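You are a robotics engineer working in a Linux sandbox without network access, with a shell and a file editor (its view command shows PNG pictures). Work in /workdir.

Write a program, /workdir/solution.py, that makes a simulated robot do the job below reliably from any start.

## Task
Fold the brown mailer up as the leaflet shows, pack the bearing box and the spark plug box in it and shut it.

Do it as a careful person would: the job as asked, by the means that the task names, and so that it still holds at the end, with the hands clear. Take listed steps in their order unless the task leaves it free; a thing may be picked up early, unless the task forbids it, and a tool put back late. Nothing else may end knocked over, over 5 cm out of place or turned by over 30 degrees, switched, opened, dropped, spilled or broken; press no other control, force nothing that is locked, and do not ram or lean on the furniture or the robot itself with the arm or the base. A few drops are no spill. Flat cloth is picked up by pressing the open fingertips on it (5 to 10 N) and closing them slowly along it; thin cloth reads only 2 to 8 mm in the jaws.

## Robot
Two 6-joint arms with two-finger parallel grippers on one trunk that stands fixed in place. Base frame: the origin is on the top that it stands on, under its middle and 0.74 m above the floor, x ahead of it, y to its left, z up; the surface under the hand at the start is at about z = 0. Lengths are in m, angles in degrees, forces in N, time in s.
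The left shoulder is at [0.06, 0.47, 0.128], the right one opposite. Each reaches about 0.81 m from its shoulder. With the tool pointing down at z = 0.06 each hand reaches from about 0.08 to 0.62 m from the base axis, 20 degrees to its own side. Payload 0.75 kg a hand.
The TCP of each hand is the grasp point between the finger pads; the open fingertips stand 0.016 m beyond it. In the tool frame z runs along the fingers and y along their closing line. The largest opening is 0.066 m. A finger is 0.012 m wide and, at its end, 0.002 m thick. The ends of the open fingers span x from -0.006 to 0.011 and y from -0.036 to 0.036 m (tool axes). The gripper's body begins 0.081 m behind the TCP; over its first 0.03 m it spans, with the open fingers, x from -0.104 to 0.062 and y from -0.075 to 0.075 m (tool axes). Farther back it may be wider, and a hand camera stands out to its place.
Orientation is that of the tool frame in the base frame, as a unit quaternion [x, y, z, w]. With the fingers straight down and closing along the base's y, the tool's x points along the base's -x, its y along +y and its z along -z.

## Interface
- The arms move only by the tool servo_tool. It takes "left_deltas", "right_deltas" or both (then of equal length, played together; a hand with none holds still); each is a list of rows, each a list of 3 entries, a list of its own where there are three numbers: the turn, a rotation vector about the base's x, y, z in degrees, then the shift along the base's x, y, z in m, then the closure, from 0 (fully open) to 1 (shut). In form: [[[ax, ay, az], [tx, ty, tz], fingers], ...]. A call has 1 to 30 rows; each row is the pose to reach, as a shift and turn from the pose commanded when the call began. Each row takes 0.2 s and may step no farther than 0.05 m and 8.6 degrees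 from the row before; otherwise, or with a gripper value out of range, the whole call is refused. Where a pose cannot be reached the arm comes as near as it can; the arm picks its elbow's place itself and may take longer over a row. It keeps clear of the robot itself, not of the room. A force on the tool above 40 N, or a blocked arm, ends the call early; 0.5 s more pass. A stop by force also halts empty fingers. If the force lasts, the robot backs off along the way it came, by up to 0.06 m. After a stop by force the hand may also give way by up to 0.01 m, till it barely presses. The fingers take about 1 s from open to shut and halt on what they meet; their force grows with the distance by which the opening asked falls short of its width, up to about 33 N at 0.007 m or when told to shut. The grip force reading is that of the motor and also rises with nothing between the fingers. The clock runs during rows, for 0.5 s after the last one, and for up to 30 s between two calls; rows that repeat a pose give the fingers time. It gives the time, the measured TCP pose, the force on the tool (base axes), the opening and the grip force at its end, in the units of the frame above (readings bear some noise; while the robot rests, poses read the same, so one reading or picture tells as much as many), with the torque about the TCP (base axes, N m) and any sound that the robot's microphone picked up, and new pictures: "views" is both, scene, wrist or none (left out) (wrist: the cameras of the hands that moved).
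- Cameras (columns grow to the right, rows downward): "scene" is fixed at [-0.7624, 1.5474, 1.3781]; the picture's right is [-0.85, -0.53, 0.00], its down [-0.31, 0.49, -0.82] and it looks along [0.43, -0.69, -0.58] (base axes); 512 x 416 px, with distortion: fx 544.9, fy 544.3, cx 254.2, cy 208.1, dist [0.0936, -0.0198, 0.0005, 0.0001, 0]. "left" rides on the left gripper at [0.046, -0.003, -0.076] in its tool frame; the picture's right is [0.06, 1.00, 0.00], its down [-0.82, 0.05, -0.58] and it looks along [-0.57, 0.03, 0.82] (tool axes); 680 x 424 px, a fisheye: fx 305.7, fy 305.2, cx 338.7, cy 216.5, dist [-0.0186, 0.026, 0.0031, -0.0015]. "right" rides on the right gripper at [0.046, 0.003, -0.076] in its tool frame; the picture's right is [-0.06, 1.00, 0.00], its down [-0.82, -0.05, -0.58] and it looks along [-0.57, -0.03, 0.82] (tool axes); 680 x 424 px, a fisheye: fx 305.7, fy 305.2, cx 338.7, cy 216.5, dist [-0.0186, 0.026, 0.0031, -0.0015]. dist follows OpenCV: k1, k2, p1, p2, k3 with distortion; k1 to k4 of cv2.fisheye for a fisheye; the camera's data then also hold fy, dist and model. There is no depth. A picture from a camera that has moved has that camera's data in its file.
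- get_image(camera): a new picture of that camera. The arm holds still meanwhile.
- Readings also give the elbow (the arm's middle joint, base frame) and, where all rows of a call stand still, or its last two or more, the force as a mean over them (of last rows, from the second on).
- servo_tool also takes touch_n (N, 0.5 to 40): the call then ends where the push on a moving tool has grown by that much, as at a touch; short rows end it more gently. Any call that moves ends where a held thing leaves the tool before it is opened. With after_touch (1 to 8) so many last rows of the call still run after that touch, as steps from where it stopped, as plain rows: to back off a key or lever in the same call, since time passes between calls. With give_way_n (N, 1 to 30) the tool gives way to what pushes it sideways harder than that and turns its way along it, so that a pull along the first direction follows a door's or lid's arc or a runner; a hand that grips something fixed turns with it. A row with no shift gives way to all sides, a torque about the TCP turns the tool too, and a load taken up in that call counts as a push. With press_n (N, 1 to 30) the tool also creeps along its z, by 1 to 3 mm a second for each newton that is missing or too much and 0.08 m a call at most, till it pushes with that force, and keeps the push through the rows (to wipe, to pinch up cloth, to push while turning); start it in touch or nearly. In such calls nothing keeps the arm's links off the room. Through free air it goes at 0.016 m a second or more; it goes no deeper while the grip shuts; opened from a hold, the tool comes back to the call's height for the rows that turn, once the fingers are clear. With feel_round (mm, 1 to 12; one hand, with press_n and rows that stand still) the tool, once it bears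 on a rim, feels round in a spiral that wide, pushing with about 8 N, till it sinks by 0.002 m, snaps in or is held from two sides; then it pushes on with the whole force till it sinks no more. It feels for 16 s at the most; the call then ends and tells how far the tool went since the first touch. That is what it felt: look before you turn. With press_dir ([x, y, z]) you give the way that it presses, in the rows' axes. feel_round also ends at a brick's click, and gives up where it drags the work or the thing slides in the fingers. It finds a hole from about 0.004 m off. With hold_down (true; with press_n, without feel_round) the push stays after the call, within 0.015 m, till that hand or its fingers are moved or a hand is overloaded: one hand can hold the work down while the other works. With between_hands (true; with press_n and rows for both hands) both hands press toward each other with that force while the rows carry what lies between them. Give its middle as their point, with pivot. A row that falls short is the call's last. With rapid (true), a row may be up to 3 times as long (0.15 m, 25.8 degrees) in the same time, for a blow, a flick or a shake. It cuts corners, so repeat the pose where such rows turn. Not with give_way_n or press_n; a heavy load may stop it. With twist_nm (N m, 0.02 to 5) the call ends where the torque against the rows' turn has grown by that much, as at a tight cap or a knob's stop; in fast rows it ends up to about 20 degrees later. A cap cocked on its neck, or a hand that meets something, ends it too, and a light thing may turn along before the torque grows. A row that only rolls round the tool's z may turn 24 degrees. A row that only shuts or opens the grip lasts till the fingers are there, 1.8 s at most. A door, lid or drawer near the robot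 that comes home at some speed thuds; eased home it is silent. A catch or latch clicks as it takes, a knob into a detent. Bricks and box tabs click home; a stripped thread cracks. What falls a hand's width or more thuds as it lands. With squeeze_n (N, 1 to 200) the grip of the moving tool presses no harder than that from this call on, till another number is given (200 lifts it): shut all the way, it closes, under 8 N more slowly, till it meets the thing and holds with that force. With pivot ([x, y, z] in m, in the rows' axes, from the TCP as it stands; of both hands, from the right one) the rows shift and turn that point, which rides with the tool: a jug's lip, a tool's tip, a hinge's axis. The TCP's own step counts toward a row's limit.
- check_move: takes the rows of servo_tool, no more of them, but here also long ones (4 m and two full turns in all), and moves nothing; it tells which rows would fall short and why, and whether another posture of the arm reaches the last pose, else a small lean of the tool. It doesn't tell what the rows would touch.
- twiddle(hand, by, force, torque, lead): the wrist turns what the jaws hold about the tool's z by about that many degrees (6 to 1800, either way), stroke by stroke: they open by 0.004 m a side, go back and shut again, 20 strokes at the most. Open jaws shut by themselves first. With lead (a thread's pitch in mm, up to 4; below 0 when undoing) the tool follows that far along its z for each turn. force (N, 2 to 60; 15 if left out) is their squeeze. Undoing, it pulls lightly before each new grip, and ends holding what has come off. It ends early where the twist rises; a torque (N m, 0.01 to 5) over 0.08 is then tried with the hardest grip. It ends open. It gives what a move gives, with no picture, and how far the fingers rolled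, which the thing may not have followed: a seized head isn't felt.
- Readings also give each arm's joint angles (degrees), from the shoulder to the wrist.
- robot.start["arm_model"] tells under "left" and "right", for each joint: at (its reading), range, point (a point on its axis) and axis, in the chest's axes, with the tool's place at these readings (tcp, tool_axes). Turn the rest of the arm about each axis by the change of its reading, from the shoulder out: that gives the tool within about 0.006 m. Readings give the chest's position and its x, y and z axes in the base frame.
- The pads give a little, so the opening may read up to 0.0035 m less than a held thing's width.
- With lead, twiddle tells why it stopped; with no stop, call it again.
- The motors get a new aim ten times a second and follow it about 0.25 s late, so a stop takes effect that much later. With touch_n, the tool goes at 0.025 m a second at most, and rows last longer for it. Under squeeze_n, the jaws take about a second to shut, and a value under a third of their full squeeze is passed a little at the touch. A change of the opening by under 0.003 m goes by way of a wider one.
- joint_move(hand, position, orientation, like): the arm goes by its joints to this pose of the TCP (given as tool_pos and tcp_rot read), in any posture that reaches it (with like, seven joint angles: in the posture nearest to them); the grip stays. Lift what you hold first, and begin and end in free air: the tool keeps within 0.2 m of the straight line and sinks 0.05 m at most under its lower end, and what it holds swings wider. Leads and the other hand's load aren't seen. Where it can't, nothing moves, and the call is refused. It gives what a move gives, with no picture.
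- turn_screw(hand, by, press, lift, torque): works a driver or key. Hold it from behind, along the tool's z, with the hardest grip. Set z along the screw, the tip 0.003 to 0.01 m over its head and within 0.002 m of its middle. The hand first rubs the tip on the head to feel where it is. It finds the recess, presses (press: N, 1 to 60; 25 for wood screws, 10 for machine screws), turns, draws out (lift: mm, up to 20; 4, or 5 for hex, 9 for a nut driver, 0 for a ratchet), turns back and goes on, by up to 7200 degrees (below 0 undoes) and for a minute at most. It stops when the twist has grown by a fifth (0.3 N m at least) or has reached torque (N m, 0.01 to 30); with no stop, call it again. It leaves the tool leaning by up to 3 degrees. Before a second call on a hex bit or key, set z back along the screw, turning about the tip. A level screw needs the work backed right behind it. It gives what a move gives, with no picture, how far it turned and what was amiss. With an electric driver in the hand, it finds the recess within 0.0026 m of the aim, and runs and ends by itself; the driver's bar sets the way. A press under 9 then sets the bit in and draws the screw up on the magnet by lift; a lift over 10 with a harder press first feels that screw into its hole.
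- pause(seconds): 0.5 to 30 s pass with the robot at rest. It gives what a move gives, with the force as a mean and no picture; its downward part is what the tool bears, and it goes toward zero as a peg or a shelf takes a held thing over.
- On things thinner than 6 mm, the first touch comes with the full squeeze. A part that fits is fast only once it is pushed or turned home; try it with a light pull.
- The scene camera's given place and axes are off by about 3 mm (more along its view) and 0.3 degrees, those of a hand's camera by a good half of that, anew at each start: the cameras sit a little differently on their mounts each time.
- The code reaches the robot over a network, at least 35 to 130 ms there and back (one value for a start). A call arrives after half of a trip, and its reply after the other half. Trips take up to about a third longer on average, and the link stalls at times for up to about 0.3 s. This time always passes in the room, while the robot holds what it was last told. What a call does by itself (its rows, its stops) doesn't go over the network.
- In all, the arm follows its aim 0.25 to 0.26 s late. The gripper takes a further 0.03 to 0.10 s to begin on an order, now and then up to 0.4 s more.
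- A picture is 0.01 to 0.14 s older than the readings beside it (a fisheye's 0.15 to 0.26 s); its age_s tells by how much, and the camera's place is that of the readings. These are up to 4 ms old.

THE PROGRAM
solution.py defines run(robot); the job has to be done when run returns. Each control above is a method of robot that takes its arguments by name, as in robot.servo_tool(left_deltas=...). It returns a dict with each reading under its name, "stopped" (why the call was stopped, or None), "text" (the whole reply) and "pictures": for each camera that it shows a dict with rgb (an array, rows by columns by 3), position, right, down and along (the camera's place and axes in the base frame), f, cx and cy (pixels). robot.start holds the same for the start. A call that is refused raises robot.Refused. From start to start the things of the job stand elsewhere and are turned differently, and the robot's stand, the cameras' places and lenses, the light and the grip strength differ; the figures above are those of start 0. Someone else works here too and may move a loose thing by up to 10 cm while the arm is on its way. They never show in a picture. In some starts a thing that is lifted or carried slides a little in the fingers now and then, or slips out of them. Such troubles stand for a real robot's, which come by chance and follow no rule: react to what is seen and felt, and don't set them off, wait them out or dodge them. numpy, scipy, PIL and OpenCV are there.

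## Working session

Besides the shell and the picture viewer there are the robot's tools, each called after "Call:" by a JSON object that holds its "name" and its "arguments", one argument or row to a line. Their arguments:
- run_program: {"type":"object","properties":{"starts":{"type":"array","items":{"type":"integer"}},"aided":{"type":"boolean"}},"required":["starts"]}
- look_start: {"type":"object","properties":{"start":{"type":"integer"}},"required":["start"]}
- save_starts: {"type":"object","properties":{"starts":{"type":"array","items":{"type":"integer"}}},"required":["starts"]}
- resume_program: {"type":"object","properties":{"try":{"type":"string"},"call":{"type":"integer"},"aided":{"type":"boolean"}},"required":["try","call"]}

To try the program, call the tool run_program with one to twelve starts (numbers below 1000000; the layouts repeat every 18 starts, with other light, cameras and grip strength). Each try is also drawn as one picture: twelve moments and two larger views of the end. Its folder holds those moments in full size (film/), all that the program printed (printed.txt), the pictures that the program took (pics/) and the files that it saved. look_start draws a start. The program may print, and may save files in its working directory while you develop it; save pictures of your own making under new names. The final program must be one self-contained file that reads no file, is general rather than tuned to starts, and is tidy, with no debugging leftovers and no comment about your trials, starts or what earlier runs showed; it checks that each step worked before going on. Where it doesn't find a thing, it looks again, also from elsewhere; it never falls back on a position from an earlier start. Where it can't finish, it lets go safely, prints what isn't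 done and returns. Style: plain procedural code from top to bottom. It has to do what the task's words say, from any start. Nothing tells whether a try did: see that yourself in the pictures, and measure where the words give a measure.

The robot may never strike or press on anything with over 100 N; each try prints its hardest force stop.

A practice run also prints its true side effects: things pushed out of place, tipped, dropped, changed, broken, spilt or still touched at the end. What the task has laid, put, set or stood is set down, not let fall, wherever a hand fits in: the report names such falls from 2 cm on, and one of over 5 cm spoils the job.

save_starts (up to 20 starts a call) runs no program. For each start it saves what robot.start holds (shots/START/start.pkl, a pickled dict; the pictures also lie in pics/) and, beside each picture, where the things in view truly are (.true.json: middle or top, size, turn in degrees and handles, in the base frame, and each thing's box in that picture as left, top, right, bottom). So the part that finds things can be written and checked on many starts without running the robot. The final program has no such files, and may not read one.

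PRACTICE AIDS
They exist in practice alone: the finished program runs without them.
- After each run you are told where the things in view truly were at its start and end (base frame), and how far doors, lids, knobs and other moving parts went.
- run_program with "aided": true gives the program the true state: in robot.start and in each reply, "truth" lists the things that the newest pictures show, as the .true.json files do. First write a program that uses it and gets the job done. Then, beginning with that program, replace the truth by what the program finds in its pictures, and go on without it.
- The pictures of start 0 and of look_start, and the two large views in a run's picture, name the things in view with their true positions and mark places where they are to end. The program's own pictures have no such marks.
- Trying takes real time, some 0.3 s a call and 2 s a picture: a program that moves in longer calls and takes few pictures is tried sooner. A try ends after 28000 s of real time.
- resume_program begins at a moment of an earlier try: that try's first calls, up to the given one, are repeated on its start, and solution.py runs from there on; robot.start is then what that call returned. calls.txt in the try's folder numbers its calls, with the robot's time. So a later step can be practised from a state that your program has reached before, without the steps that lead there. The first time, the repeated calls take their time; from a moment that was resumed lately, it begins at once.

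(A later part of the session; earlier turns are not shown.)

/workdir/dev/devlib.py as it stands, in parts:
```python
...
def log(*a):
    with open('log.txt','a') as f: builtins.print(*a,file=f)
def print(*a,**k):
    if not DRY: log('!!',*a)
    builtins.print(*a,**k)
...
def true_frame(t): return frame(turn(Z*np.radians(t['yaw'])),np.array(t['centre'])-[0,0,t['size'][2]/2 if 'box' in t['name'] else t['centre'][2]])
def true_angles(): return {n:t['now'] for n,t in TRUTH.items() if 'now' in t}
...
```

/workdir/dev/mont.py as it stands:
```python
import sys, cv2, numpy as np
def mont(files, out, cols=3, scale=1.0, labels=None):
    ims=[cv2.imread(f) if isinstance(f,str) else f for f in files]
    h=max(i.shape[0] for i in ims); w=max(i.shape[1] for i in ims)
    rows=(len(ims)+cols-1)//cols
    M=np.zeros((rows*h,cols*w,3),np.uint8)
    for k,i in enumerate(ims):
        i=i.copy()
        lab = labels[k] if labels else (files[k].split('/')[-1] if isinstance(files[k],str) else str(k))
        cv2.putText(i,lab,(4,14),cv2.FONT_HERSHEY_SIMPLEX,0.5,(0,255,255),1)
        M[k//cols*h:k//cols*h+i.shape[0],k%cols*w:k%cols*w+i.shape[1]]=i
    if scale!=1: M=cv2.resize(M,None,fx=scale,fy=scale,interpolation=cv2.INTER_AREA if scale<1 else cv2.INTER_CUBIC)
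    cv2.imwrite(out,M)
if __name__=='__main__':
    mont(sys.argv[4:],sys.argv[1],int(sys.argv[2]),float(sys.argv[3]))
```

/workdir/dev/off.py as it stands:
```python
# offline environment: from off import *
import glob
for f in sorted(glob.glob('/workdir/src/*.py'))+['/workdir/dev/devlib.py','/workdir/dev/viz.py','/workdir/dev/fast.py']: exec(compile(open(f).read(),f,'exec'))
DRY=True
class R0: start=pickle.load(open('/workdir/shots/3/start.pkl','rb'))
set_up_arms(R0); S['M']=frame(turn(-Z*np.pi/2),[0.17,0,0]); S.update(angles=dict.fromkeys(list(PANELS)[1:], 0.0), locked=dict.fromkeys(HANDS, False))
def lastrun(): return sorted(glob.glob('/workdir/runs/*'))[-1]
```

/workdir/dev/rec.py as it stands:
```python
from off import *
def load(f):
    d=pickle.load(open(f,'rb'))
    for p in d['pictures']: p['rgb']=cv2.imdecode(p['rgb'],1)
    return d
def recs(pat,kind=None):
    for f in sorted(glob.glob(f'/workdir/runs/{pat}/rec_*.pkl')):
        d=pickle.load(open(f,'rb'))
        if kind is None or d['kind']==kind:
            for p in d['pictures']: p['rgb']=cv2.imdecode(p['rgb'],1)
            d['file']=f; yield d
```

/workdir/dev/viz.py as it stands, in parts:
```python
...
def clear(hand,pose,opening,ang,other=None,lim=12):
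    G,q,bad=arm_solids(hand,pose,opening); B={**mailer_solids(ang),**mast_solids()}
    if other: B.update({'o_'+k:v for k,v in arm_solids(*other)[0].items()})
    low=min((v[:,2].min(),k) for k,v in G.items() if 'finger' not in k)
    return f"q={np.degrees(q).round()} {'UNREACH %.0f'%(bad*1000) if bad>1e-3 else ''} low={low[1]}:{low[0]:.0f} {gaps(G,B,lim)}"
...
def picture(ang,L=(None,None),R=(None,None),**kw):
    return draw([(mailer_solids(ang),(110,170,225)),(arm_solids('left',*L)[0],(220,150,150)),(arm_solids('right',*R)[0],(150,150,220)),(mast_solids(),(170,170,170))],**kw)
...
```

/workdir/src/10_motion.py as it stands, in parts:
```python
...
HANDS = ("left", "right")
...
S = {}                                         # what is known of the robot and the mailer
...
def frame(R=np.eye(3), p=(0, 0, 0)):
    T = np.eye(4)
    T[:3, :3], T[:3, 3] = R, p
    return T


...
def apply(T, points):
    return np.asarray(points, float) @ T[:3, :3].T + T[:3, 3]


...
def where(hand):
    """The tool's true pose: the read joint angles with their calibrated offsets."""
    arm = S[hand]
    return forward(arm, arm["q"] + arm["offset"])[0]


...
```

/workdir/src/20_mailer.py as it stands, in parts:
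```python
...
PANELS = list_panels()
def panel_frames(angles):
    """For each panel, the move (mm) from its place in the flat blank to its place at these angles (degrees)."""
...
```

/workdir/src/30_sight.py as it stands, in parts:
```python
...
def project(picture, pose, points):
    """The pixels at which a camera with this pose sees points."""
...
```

```bash
cd /workdir/dev && cat > t28.py <<'E'
from rec import *
from mont import mont
ims=[];L=[]
for s in (0,1,5,8,9,2):
    D=[d for d in recs(f'066_start{s}','follow')]
    d=D[-1] if s in(2,) else D[-2]
    for p in d['pictures'][:2]: ims.append(p['rgb'][...,::-1]); L.append(f"{s} {p['camera']} {d['tag']}")
mont(ims,'../view/a.png',3,0.8,L)
E
python3 t28.py
```

```text
(no output)
```

View /workdir/view/a.png

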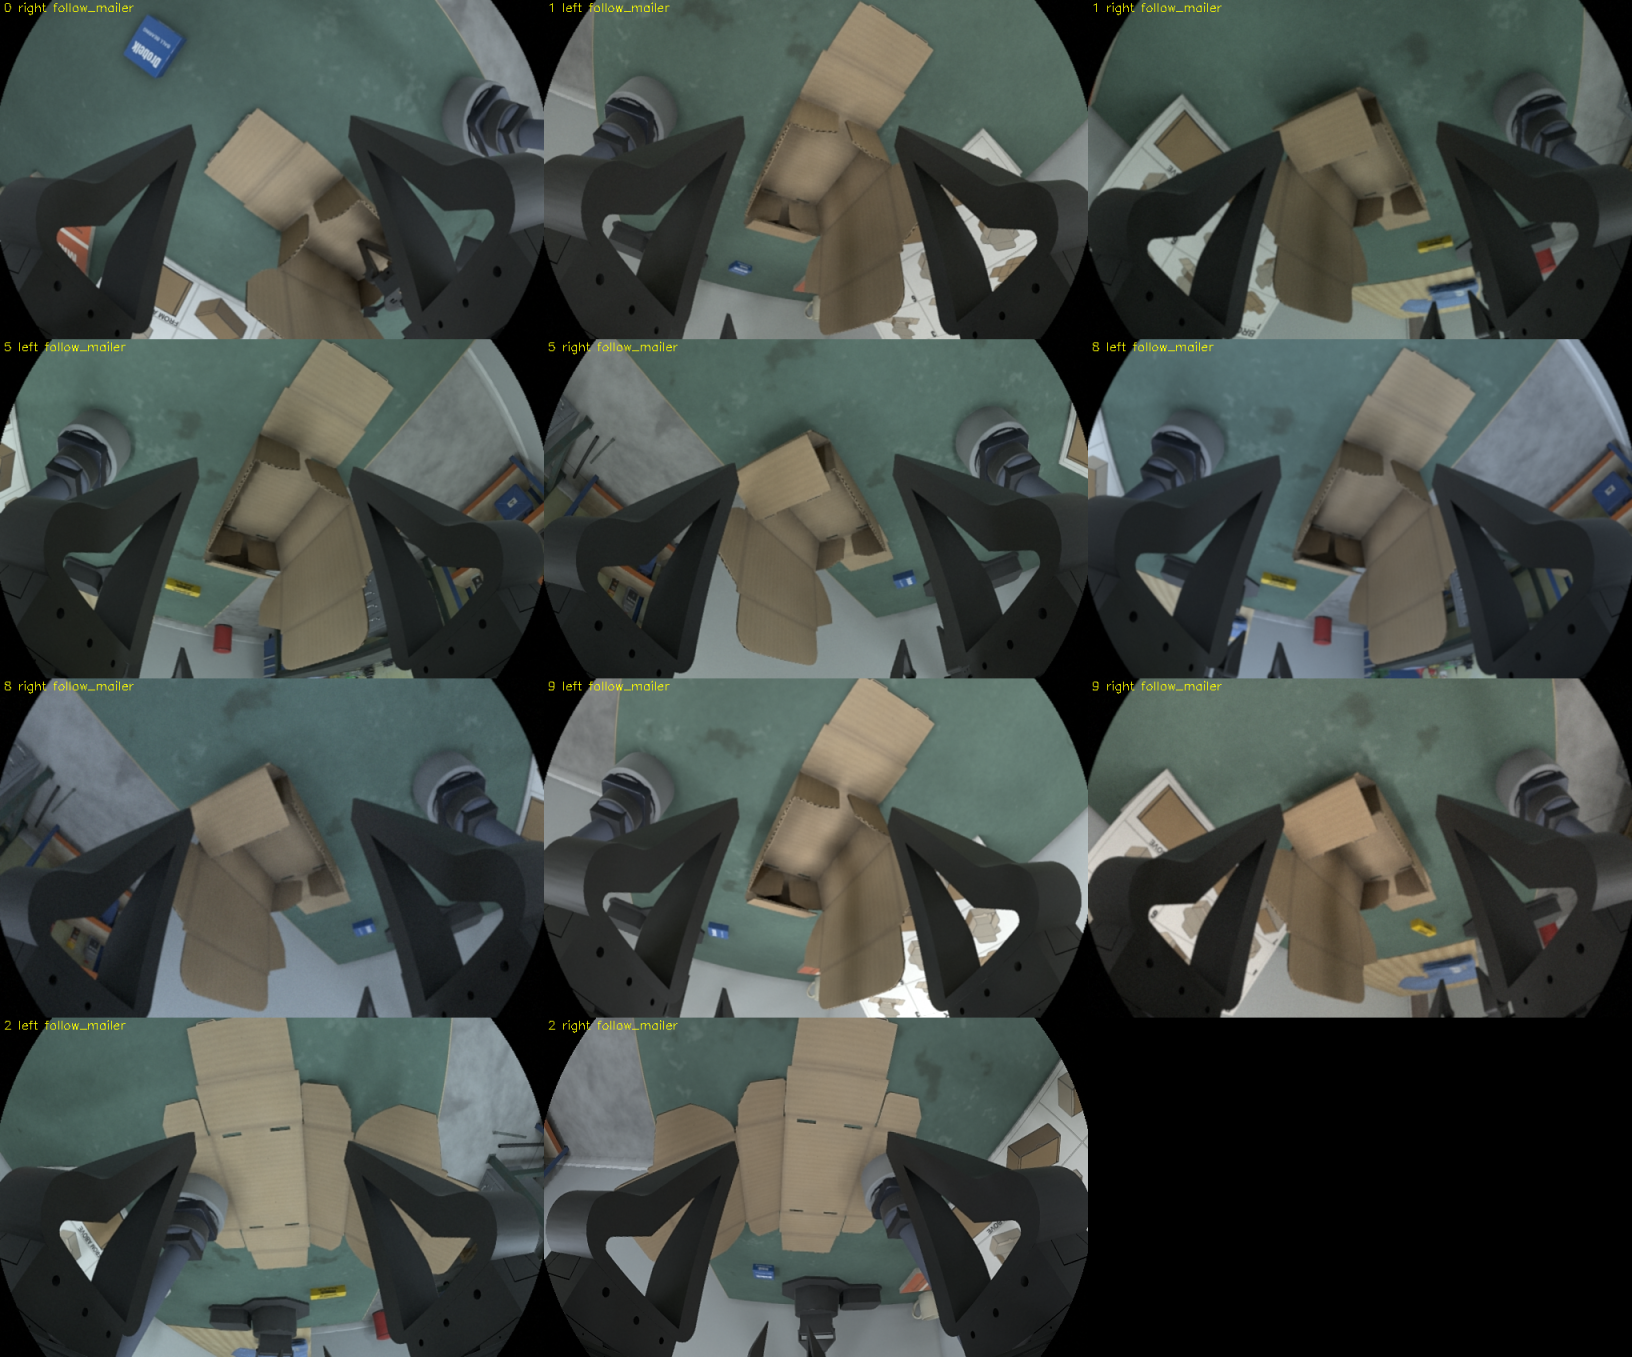

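```bash
cd /workdir/dev && cat >> rec.py <<'E'
def tstate(d):
    TRUTH.clear(); TRUTH.update(d['truth']); return true_frame(TRUTH['brown mailer']),{**d['S']['angles'],**true_angles()}
E
cat > t27.py <<'E'
from rec import *
from mont import mont
def mask(p,M,A):
    m=np.zeros(p['rgb'].shape[:2],np.uint8); F=panel_frames(A)
    for n,(_,_,_,O) in PANELS.items():
        O=np.array(O,float); P=np.concatenate([np.linspace(a,b,6) for a,b in zip(O,np.roll(O,-1,0))])
        cv2.fillPoly(m,[project(p,p['pose'],apply(M,apply(F[n],np.c_[P,np.full(len(P),1.5)])/1000)).astype(np.int32)],1)
    return m
ims=[];L=[]
for s in (0,1,2,5,8,9):
    D=[d for d in recs(f'066_start{s}','follow')][::2]
    for h in HANDS:
        I=[];O=[]
        for d in D:
            M,A=tstate(d)
            for p in d['pictures']:
                if p['camera']!=h: continue
                m=mask(p,M,A); f=np.log(cv2.GaussianBlur(p['rgb'].astype(np.float32),(0,0),0.8)+4); c=np.dstack([f[...,0]-f[...,1],f[...,1]-f[...,2],f.mean(2)])
                I.append(c[cv2.erode(m,np.ones((13,13)))>0][::30]); O.append(c[(cv2.dilate(m,np.ones((13,13)))==0)&(cv2.dilate(m,np.ones((70,70)))>0)][::30])
        I=np.concatenate(I);O=np.concatenate(O); im=np.full((360,360,3),255,np.uint8)
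        xy=lambda c:(np.clip((c[:,0]+.5)*360,0,359).astype(int),np.clip((0.7-c[:,1])*360,0,359).astype(int))
        for g in np.arange(-.5,.71,.1):
            cv2.line(im,(int((g+.5)*360),0),(int((g+.5)*360),360),(0,0,0) if abs(g)<.01 else (220,220,220)); cv2.line(im,(0,int((.7-g)*360)),(360,int((.7-g)*360)),(0,0,0) if abs(g)<.01 else (220,220,220))
        x,y=xy(O); im[y,x]=(0,170,0); x,y=xy(I); im[y,x]=np.where(I[:,2:]>4.2,(0,0,255),(255,0,0))
        ims.append(im);L.append(f'{s}{h}')
mont(ims,'../view/a.png',4,1,L)
E
python3 t27.py
```

```text
(no output)
```

View /workdir/view/a.png

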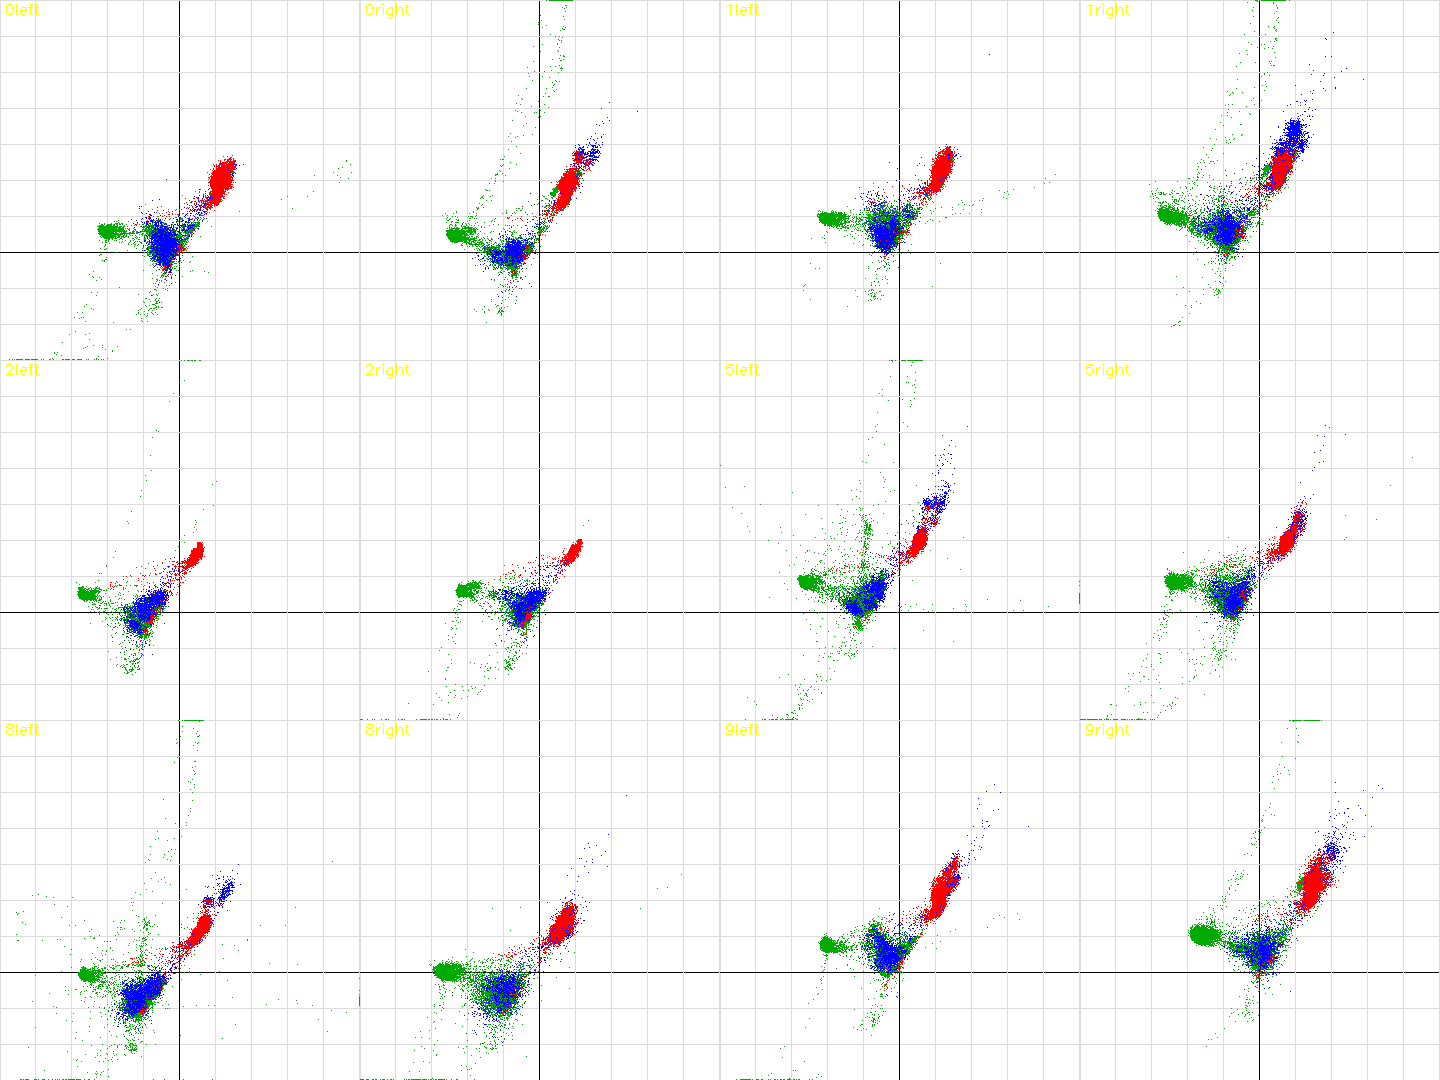

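```bash
cd /workdir && for s in 0 1 2 3 5 8; do head -2 runs/066_start$s/log.txt | cut -c1-170; done; cat runs/066_start8/log.txt | cut -c1-170 | head -90
```

```text
left [ 0.3  0.9 -1.2 -2.6  1.9  1.5] [1.6 1.8 0.8 1.3] [(284, 0.22), (259, 0.29), (267, 0.25), (257, 0.28)]
right [ 0.3 -0.3  0.5  1.2 -1.6 -0.5] [0.7 1.4 1.1 1. ] [(310, 0.27), (284, 0.26), (299, 0.27), (253, 0.23)]
left [ 0.6 -0.7  0.9  1.3 -1.9 -0.7] [0.9 2.4 1.5 2.4] [(252, 0.24), (286, 0.23), (300, 0.25), (242, 0.2)]
right [ 1.4 -0.1  0.7 -1.3 -2.1  3.8] [1.1 2.4 1.7 3.8] [(204, 0.31), (216, 0.4), (137, 0.32), (156, 0.33)]
left [ 0.2  0.  -0.9 -1.5  1.8  1.8] [1.8 2.9 1.9 1.1] [(138, 0.27), (102, 0.28), (93, 0.24), (128, 0.32)]
right [ 0.2 -0.2  0.2 -0.1 -0.1  0.1] [1.5 0.7 1.6 1.3] [(280, 0.22), (289, 0.23), (214, 0.19), (250, 0.16)]
left [ 0.   0.1  0.5  0.6 -1.4  3.1] [0.4 0.7 0.9 0.7] [(279, 0.23), (240, 0.2), (241, 0.21), (231, 0.23)]
right [-0.6 -1.   0.9  2.6 -0.7  0.4] [0.4 1.7 1.5 1.2] [(288, 0.28), (281, 0.29), (265, 0.28), (214, 0.27)]
left [ 2.2 -0.6  0.5 -4.  -2.   4.3] [2.4 2.9 1.5 2. ] [(208, 0.25), (159, 0.28), (142, 0.24), (219, 0.31)]
right [-0.6  0.6 -0.4  0.8  1.1 -1.6] [1.2 2.3 1.4 0.8] [(248, 0.23), (190, 0.19), (196, 0.22), (262, 0.24)]
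left [-0.9 -1.2  0.8  3.8 -1.4  2.3] [ 1.4  2.1 45.1  2.1] [(100, 0.28), (119, 0.24), (38, 1.09), (86, 0.23)]
right [-0.2 -1.   1.2  4.2 -2.7 -0.1] [1.9 4.1 1.8 2.2] [(189, 0.41), (160, 0.46), (133, 0.34), (138, 0.33)]
left [-0.9 -1.2  0.8  3.8 -1.4  2.3] [ 1.4  2.1 45.1  2.1] [(100, 0.28), (119, 0.24), (38, 1.09), (86, 0.23)]
right [-0.2 -1.   1.2  4.2 -2.7 -0.1] [1.9 4.1 1.8 2.2] [(189, 0.41), (160, 0.46), (133, 0.34), (138, 0.33)]
    <genexpr> bearing box [0.186, 0.308, 0.009] 11.0 0
    <genexpr> spark plug box [0.136, -0.276, 0.011] 136.0 0
> move the bearing box aside put_aside ck 16
    look_at_box bearing box [0.186, 0.308, 0.009] 11.0 0
    look_at_box bearing box [0.207, 0.348, 0.009] 90.0 0
> move the spark plug box aside put_aside ck 29
    look_at_box spark plug box [0.136, -0.276, 0.011] 136.0 0
    look_at_box spark plug box [0.205, -0.349, 0.011] 0.0 0
> turn the blank round place ck 44
slide_blank n=57 t=127 r=99 (182,38,172) 
slide_blank n=69 t=158 r=125 (132,31,-129) 
slide_blank n=78 t=182 r=148 (131,7,-101) 
slide_blank n=87 t=204 r=166 (130,-0,-92) 
> fold the back wall start_back_wall ck 87
slide_blank n=96 t=226 r=182 (112,47,-90) 
lift_edge n=110 t=268 r=218 (111,44,-91) lid=8
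start_back_wall n=125 t=312 r=254 (111,44,-91) bw=32 lid=12
> fold the front wall raise_front_wall ck 125
slide_blank n=135 t=338 r=276 (211,48,-91) 
lift_edge n=152 t=391 r=316 (214,49,-93) fw=14 bw=29
raise_front_wall n=167 t=436 r=355 (214,49,-93) fw=81 lfe=-14 rfe=-14
> fold the back wall raise_back_wall ck 167
raise_back_wall n=188 t=503 r=412 (212,50,-93) bw=86 lbe=-10 rbe=-10
> fold the right back ear fold_ear ck 188
slide_blank n=199 t=532 r=432 (251,1,-91) 
fold_ear n=218 t=600 r=482 (252,-1,-91) bw=71 rbe=90
> fold the right front ear fold_ear ck 218
fold_ear n=238 t=666 r=533 (254,-2,-91) fw=77 rfe=90
> fold the left back ear fold_ear ck 238
fold_ear n=259 t=736 r=597 (254,-2,-91) lbe=85
> fold the left front ear fold_ear ck 259
fold_ear n=279 t=803 r=650 (254,-2,-91) lfe=87
> fold the front wall erect_wall ck 279
erect_wall n=295 t=846 r=680 (254,-4,-91) fw=87
> fold the back wall erect_wall ck 295
erect_wall n=320 t=933 r=762 (254,-5,-91) bw=87
> lock the right side fold_side ck 320
lift_edge n=334 t=974 r=808 (254,-5,-91) 
lift_edge n=344 t=1000 r=837 (255,-5,-91) 
lift_edge n=354 t=1027 r=863 (255,-4,-91) row=5
      .roll_ 366 [79 10 15 90 90 87 75] tip 123 -15 83 F 6 -2 -2 op 40/0 M 1 0 2 t0
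      .roll_ 368 [90 17 21 90 91 87 75] tip 103 -15 77 F 1 0 4 op 40/0 M 1 0 2 t0
      .roll_ 370 [90 34 29 91 93 87 75] tip 97 -15 72 F -3 5 5 op 40/0 M 1 0 2 t0
      .roll_ 372 [88 67 31 90 93 87 75] tip 96 -15 62 F 2 2 4 op 40/1 M 1 0 2 t0
      .roll_ 374 [88 53 83 90 89 87 75] tip 96 -16 52 F 3 1 6 op 41/3 M 1 0 2 t0
      .roll_ 376 [89 48 98 90 89 87 75] tip 97 -16 46 F -8 -1 15 op 41/4 M 1 0 2 t0
      .roll_ 379 [89 45 104 90 89 87 77] tip 85 -15 27 F -4 2 3 op 40/1 M 1 0 2 t0
    387  stopped in row 9 (right hand): the held thing left the tool; the commanded pose is now the measured one
      .pinch 390 [90 45 109 90 92 87 78] tip 86 -14 12 F 16 -5 1 op 34/9 M 10 0 3 t1
      .pinch 392 [90 47 113 90 89 87 78] tip 89 -13 13 F 9 -1 2 op 28/11 M 10 0 4 t1
    393  stopped in row 6 (right hand): the held thing left the tool; the commanded pose is now the measured one
    394  stopped in row 5 (right hand): the held thing left the tool; the commanded pose is now the measured one
    395  stopped in row 2 (right hand): the held thing left the tool; the commanded pose is now the measured one
      .pinch 398 [90 49 113 90 89 87 81] tip 93 -14 13 F 0 1 0 op 20/2 M 9 1 2 t0
    399  stopped in row 4 (right hand): the held thing left the tool; the commanded pose is now the measured one
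      .pinch 402 [90 53 119 90 90 87 81] tip 94 -13 13 F 13 -2 2 op 16/8 M 9 2 2 t0
    403  stopped in row 3 (right hand): the held thing left the tool; the commanded pose is now the measured one
    404  stopped in row 2 (right hand): the held thing left the tool; the commanded pose is now the measured one
      .pinch 407 [90 57 122 90 90 87 81] tip 96 -15 13 F 5 -1 5 op 9/25 M 8 4 2 t0
      .pinch 409 [90 53 113 90 90 87 81] tip 90 -16 13 F -8 4 0 op 22/3 M 8 4 2 t0
      .press 411 [90 52 114 90 90 87 81] tip 88 -16 30 F -6 0 -2 op 22/2 M 7 4 11 t5
      .press 413 [90 58 120 90 90 87 81] tip 93 -14 28 F 4 0 0 op 10/10 M 7 4 10 t5
      .press 415 [90 61 119 90 90 87 82] tip 96 -17 13 F -2 2 1 op 9/8 M 7 3 2 t0
      .press 417 [90 61 119 90 90 87 82] tip 96 -16 14 F -8 3 -1 op 9/8 M 7 3 2 t0
      .press 419 [90 55 115 90 90 87 82] tip 94 -16 14 F -4 1 -4 op 22/1 M 7 3 2 t0
      .press 421 [90 50 113 90 90 87 82] tip 88 -15 29 F -7 1 -1 op 22/2 M 7 3 5 t2
      .press 423 [90 59 120 90 90 87 82] tip 95 -15 27 F 7 -1 -1 op 8/18 M 7 4 4 t2
      .press 425 [90 61 119 90 90 87 82] tip 95 -15 22 F 12 -3 14 op 8/18 M 7 4 2 t0
      .press 427 [90 61 119 90 90 87 82] tip 96 -15 22 F -7 1 2 op 8/18 M 7 4 2 t0
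      .press 429 [90 54 114 90 90 87 82] tip 93 -14 22 F -2 1 -3 op 23/1 M 7 4 2 t0
      .press 431 [90 48 114 93 91 87 82] tip 89 -14 28 F 1 1 -1 op 21/6 M 7 4 2 t0
      .press 433 [90 59 121 90 90 87 82] tip 95 -13 28 F 9 -3 3 op 8/22 M 7 4 2 t0
      .press 435 [90 61 119 90 90 87 82] tip 95 -13 26 F 9 -2 18 op 8/18 M 7 4 2 t0
      .press 437 [90 61 119 90 90 87 82] tip 95 -13 26 F -1 0 0 op 8/17 M 7 4 2 t0
      .press 439 [90 54 113 90 89 87 82] tip 93 -13 27 F -3 0 -3 op 22/1 M 7 4 2 t0
      .press 441 [90 49 114 93 91 87 82] tip 89 -14 32 F 4 -2 0 op 19/5 M 7 4 2 t0
      .press 443 [90 58 121 90 90 87 82] tip 95 -14 31 F 3 1 8 op 8/21 M 6 4 2 t0
      .press 445 [90 61 119 90 90 87 82] tip 95 -13 29 F 11 -3 24 op 8/21 M 6 4 2 t0
      .press 447 [90 61 119 90 90 87 82] tip 95 -13 29 F -8 3 1 op 8/21 M 6 4 2 t0
      .press 449 [90 53 112 90 89 87 82] tip 93 -13 29 F -2 0 -4 op 22/1 M 6 4 2 t0
      .press 451 [90 46 112 93 91 87 82] tip 88 -15 34 F 3 -2 4 op 21/5 M 6 4 2 t0
      .press 453 [90 56 121 90 90 87 82] tip 94 -14 33 F 6 -1 7 op 10/12 M 6 5 2 t0
      .press 455 [90 61 119 90 90 87 82] tip 95 -16 16 F 5 1 6 op 9/8 M 6 5 2 t0
      .press 457 [90 61 119 90 90 87 82] tip 95 -16 16 F -2 2 -2 op 9/8 M 6 5 2 t0
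      .press 459 [90 56 116 90 90 87 82] tip 95 -17 17 F -2 0 -4 op 22/0 M 6 5 2 t0
      .press 461 [88 45 101 90 89 87 82] tip 88 -16 30 F -8 2 -2 op 45/0 M 6 5 2 t0
      .press 463 [52 33 73 90 87 87 82] tip 87 -15 118 F -3 1 -4 op 45/0 M 6 5 2 t0
fold_side n=469 t=1212 r=1096 (259,-12,-90) bw=82 rbe=87 rlw=8 row=52 rwt=33 riw=73
```

```bash
cd /workdir && cp -r src old/src_066 && cat > src/30_sight.py <<'E'


# ---------------------------------------------------------------- pictures

FINGER_OUTLINE = np.array([(10.6, 46, 1), (9.1, 33, 16), (-1.2, 33, 16), (-7.4, 34.9, 1)]) / 1000    # an open fingertip
BENCH_COLOUR = np.array([0.85, 1.0, 0.95])     # its red, green and blue in white light


def project(picture, pose, points):
    """The pixels at which a hand's camera with this pose sees points."""
    x, y, z = np.moveaxis((points - pose[:3, 3]) @ pose[:3, :3], -1, 0)
    side = np.hypot(x, y) + 1e-12
    angle = np.minimum(np.arctan2(side, z), 1.6)
    scale = angle * np.polyval([*picture["dist"][::-1], 1], angle ** 2) / side
    return np.stack([picture["f"] * x * scale + picture["cx"], picture["fy"] * y * scale + picture["cy"]], axis=-1)


def blurred(image, width):
    return cv2.GaussianBlur(np.float32(image), (0, 0), width)


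def balance_for(rgb):
    """The gains that take a camera's colour cast out of its pictures and make the green bench as bright as 100."""
    pixels = blurred(rgb, 2).reshape(-1, 3) + 4
    pixels = pixels[(pixels[:, 1] > 50) & (pixels[:, 1] > 0.92 * pixels[:, 2])]
    red = pixels[:, 0] / pixels[:, 1]
    return 100 * BENCH_COLOUR / np.median(pixels[red < np.percentile(red, 3) * 1.06], axis=0)


def sort_pixels(picture):
    """Add to a picture its colours, and for each pixel a vote: 1 for card, 0 where the robot is in the way, else -1."""
    colours = (blurred(picture["rgb"], 0.8) + 4) * np.float32(S[picture["camera"]]["balance"])
    red, green, blue = np.moveaxis(np.log(blurred(colours, 0.8)), -1, 0)
    red, yellow, light = red - green, green - blue, np.log(colours.mean(axis=2))
    card = (red + 0.5 * yellow > 0.15) & (red > 0.06 + 0.12 * yellow) & (red < yellow + 0.12) & (yellow < 0.65)
    robot = np.uint8((light < np.log(68)) & (red > -0.1) & ~card)
    robot = cv2.morphologyEx(cv2.medianBlur(robot, 5), cv2.MORPH_OPEN, np.ones((5, 5)))
    ring = 0.052 * np.array([(np.cos(a), np.sin(a), 0) for a in np.arange(12) * np.pi / 6])
    for z in np.arange(0, 0.3, 0.03):          # the mast
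        outline = project(picture, picture["pose"], np.vstack([ring + Z * z, ring + Z * (z + 0.03)]))
        cv2.fillConvexPoly(robot, cv2.convexHull(np.int32(outline)), 1)
    picture.update(colours=colours, light=light, red=colours[..., 0] - colours[..., 1],
                   votes=np.float32(np.where(card, 1, np.where(robot, 0, -1))))
    return picture


def sample(image, pixels):
    return cv2.remap(image, np.float32(pixels), None, cv2.INTER_LINEAR)


def normals_of(pixels, ahead):
    along = ahead - pixels
    return along[:, ::-1] * (1, -1) / (np.linalg.norm(along, axis=1, keepdims=True) + 1e-9)


def across(image, pixels, normals, steps):
    """For each pixel, a row of the image's values along its normal."""
    return sample(image, pixels[:, None] + normals[:, None] * np.asarray(steps)[:, None])


def peaks(strength, steps):
    """For each row of strength, the step at which it peaks and the peak's height."""
    height = strength.max(axis=1)
    near = np.abs(np.arange(len(steps)) - strength.argmax(axis=1)[:, None]) < 5
    weight = near * np.maximum(strength - 0.5 * height[:, None], 0) + 1e-12
    return weight @ steps / weight.sum(axis=1), height


def fit(misses, begin, prior, tolerance, rounds=3):
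    """The values near begin that make misses(values) small, with little regard for those beyond the tolerance.
    prior tells how far each value is likely to lie from zero."""
    values = np.array(begin, float)
    first = misses(values)
    J = np.array([misses(values + step) - first for step in 1e-3 * np.diag(prior)]).T / 1e-3
    for k in range(rounds):
        miss_now = misses(values) if k else first
        weighted = J.T / (1 + (miss_now / tolerance) ** 2)
        values -= prior * np.linalg.solve(weighted @ J + np.eye(len(values)), weighted @ miss_now + values / prior)
    return values


def fit_mount(hand, pictures):
    """Correct the place of a hand's camera by where it sees the fingertips, which are dark in every picture."""
    brightest = blurred(np.max([picture["rgb"].mean(axis=2) for picture in pictures], axis=0), 0.7)
    outlines = (FINGER_OUTLINE[::-1], FINGER_OUTLINE * (1, -1, 1))
    points, ahead = (np.concatenate([np.linspace(a + (b - a) * begin, a + (b - a) * (begin + 0.6), 10)
                                     for outline in outlines for a, b in zip(outline, outline[1:])]) for begin in (0.2, 0.21))
    shift = np.zeros(3)

    def seen(shift, points):
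        return project(pictures[0], frame(p=shift) @ S[hand]["mount"], points)

    for reach in (16, 8, 3):
        pixels, steps = seen(shift, points), np.arange(-reach, reach + 0.1, 0.5)
        normals = normals_of(pixels, seen(shift, ahead))
        inside, outside = (across(brightest, pixels, normals, steps + side) for side in (1, -1))
        found = pixels + normals * peaks(outside - inside, steps)[0][:, None]
        shift = fit(lambda shift: ((seen(shift, points) - found) * normals).sum(axis=1), shift, np.full(3, 0.003), reach / 4)
    S[hand]["mount"] = frame(p=shift) @ S[hand]["mount"]
    return shift, ((seen(shift*0, points) - found) * normals).sum(axis=1)
E
cd dev && cat >> rec.py <<'E'
def setup(d):
    run=os.path.dirname(d['file']); S.update({k:(dict(v) if isinstance(v,dict) else v) for k,v in d['S'].items()})
    if 'balance' not in S['left']:
        s=int(run.split('start')[-1]); st=pickle.load(open(f'/workdir/shots/{s}/start.pkl','rb'))
        for h in HANDS: S[h]['balance']=balance_for(st['pictures'][h]['rgb'])
    return [sort_pixels(p) for p in d['pictures'] if p['camera'] in HANDS]
E
cat > t29.py <<'E'
from rec import *
from mont import mont
ims=[];L=[]
for s in (0,1,5,8,9,2):
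    D=[d for d in recs(f'066_start{s}','follow')]
    d=D[-1] if s in(2,0) else D[-2]
    for p in setup(d)[:2]:
        im=np.clip(p['colours'][...,::-1]*0.6,0,255); im[p['votes']>0,2]+=100; im[p['votes']==0,0]+=100
        ims.append(np.uint8(np.clip(im,0,255))); L.append(f"{s} {p['camera']} {S[p['camera']]['balance']}")
mont(ims,'../view/a.png',3,0.8,L)
for d in recs('066*','offsets'):
    P=setup(d)
    for h in HANDS:
        sh,r=fit_mount(h,[p for p in P if p['camera']==h]); print(d['file'].split('/')[3],h,sh*1000,np.median(abs(r)).round(2),abs(r).max().round(1))
E
python3 t29.py
```

```text
066_start0 left [  0.459   1.516 -11.065] 1.2 3.6
066_start0 right [ 4.846 -0.698 -9.803] 1.51 3.9
066_start1 left [-1.099 -0.513  0.074] 1.21 3.3
066_start1 right [ 1.702 -1.192 -7.545] 1.55 3.5
066_start2 left [-1.504 -1.164 -1.806] 1.5 4.0
066_start2 right [ 1.877  1.037 -2.522] 1.2 3.4
066_start3 left [ 1.008  2.79  -9.889] 0.89 3.6
066_start3 right [-0.405 -2.429 -3.298] 1.2 3.4
066_start4 left [-1.53  2.21 -5.24] 1.73 3.3
066_start4 right [  2.808   0.599 -10.869] 1.56 4.4
066_start5 left [ 1.089 -1.394 -5.675] 0.56 3.4
066_start5 right [ 0.621  0.479 -9.116] 1.33 3.3
066_start8 left [  4.79    0.309 -12.423] 1.21 4.6
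066_start8 right [-1.356  1.48  -3.375] 1.54 3.3
066_start9 left [3.577 0.078 0.655] 0.66 3.6
066_start9 right [-0.2   -0.993 -8.028] 0.41 3.0
```

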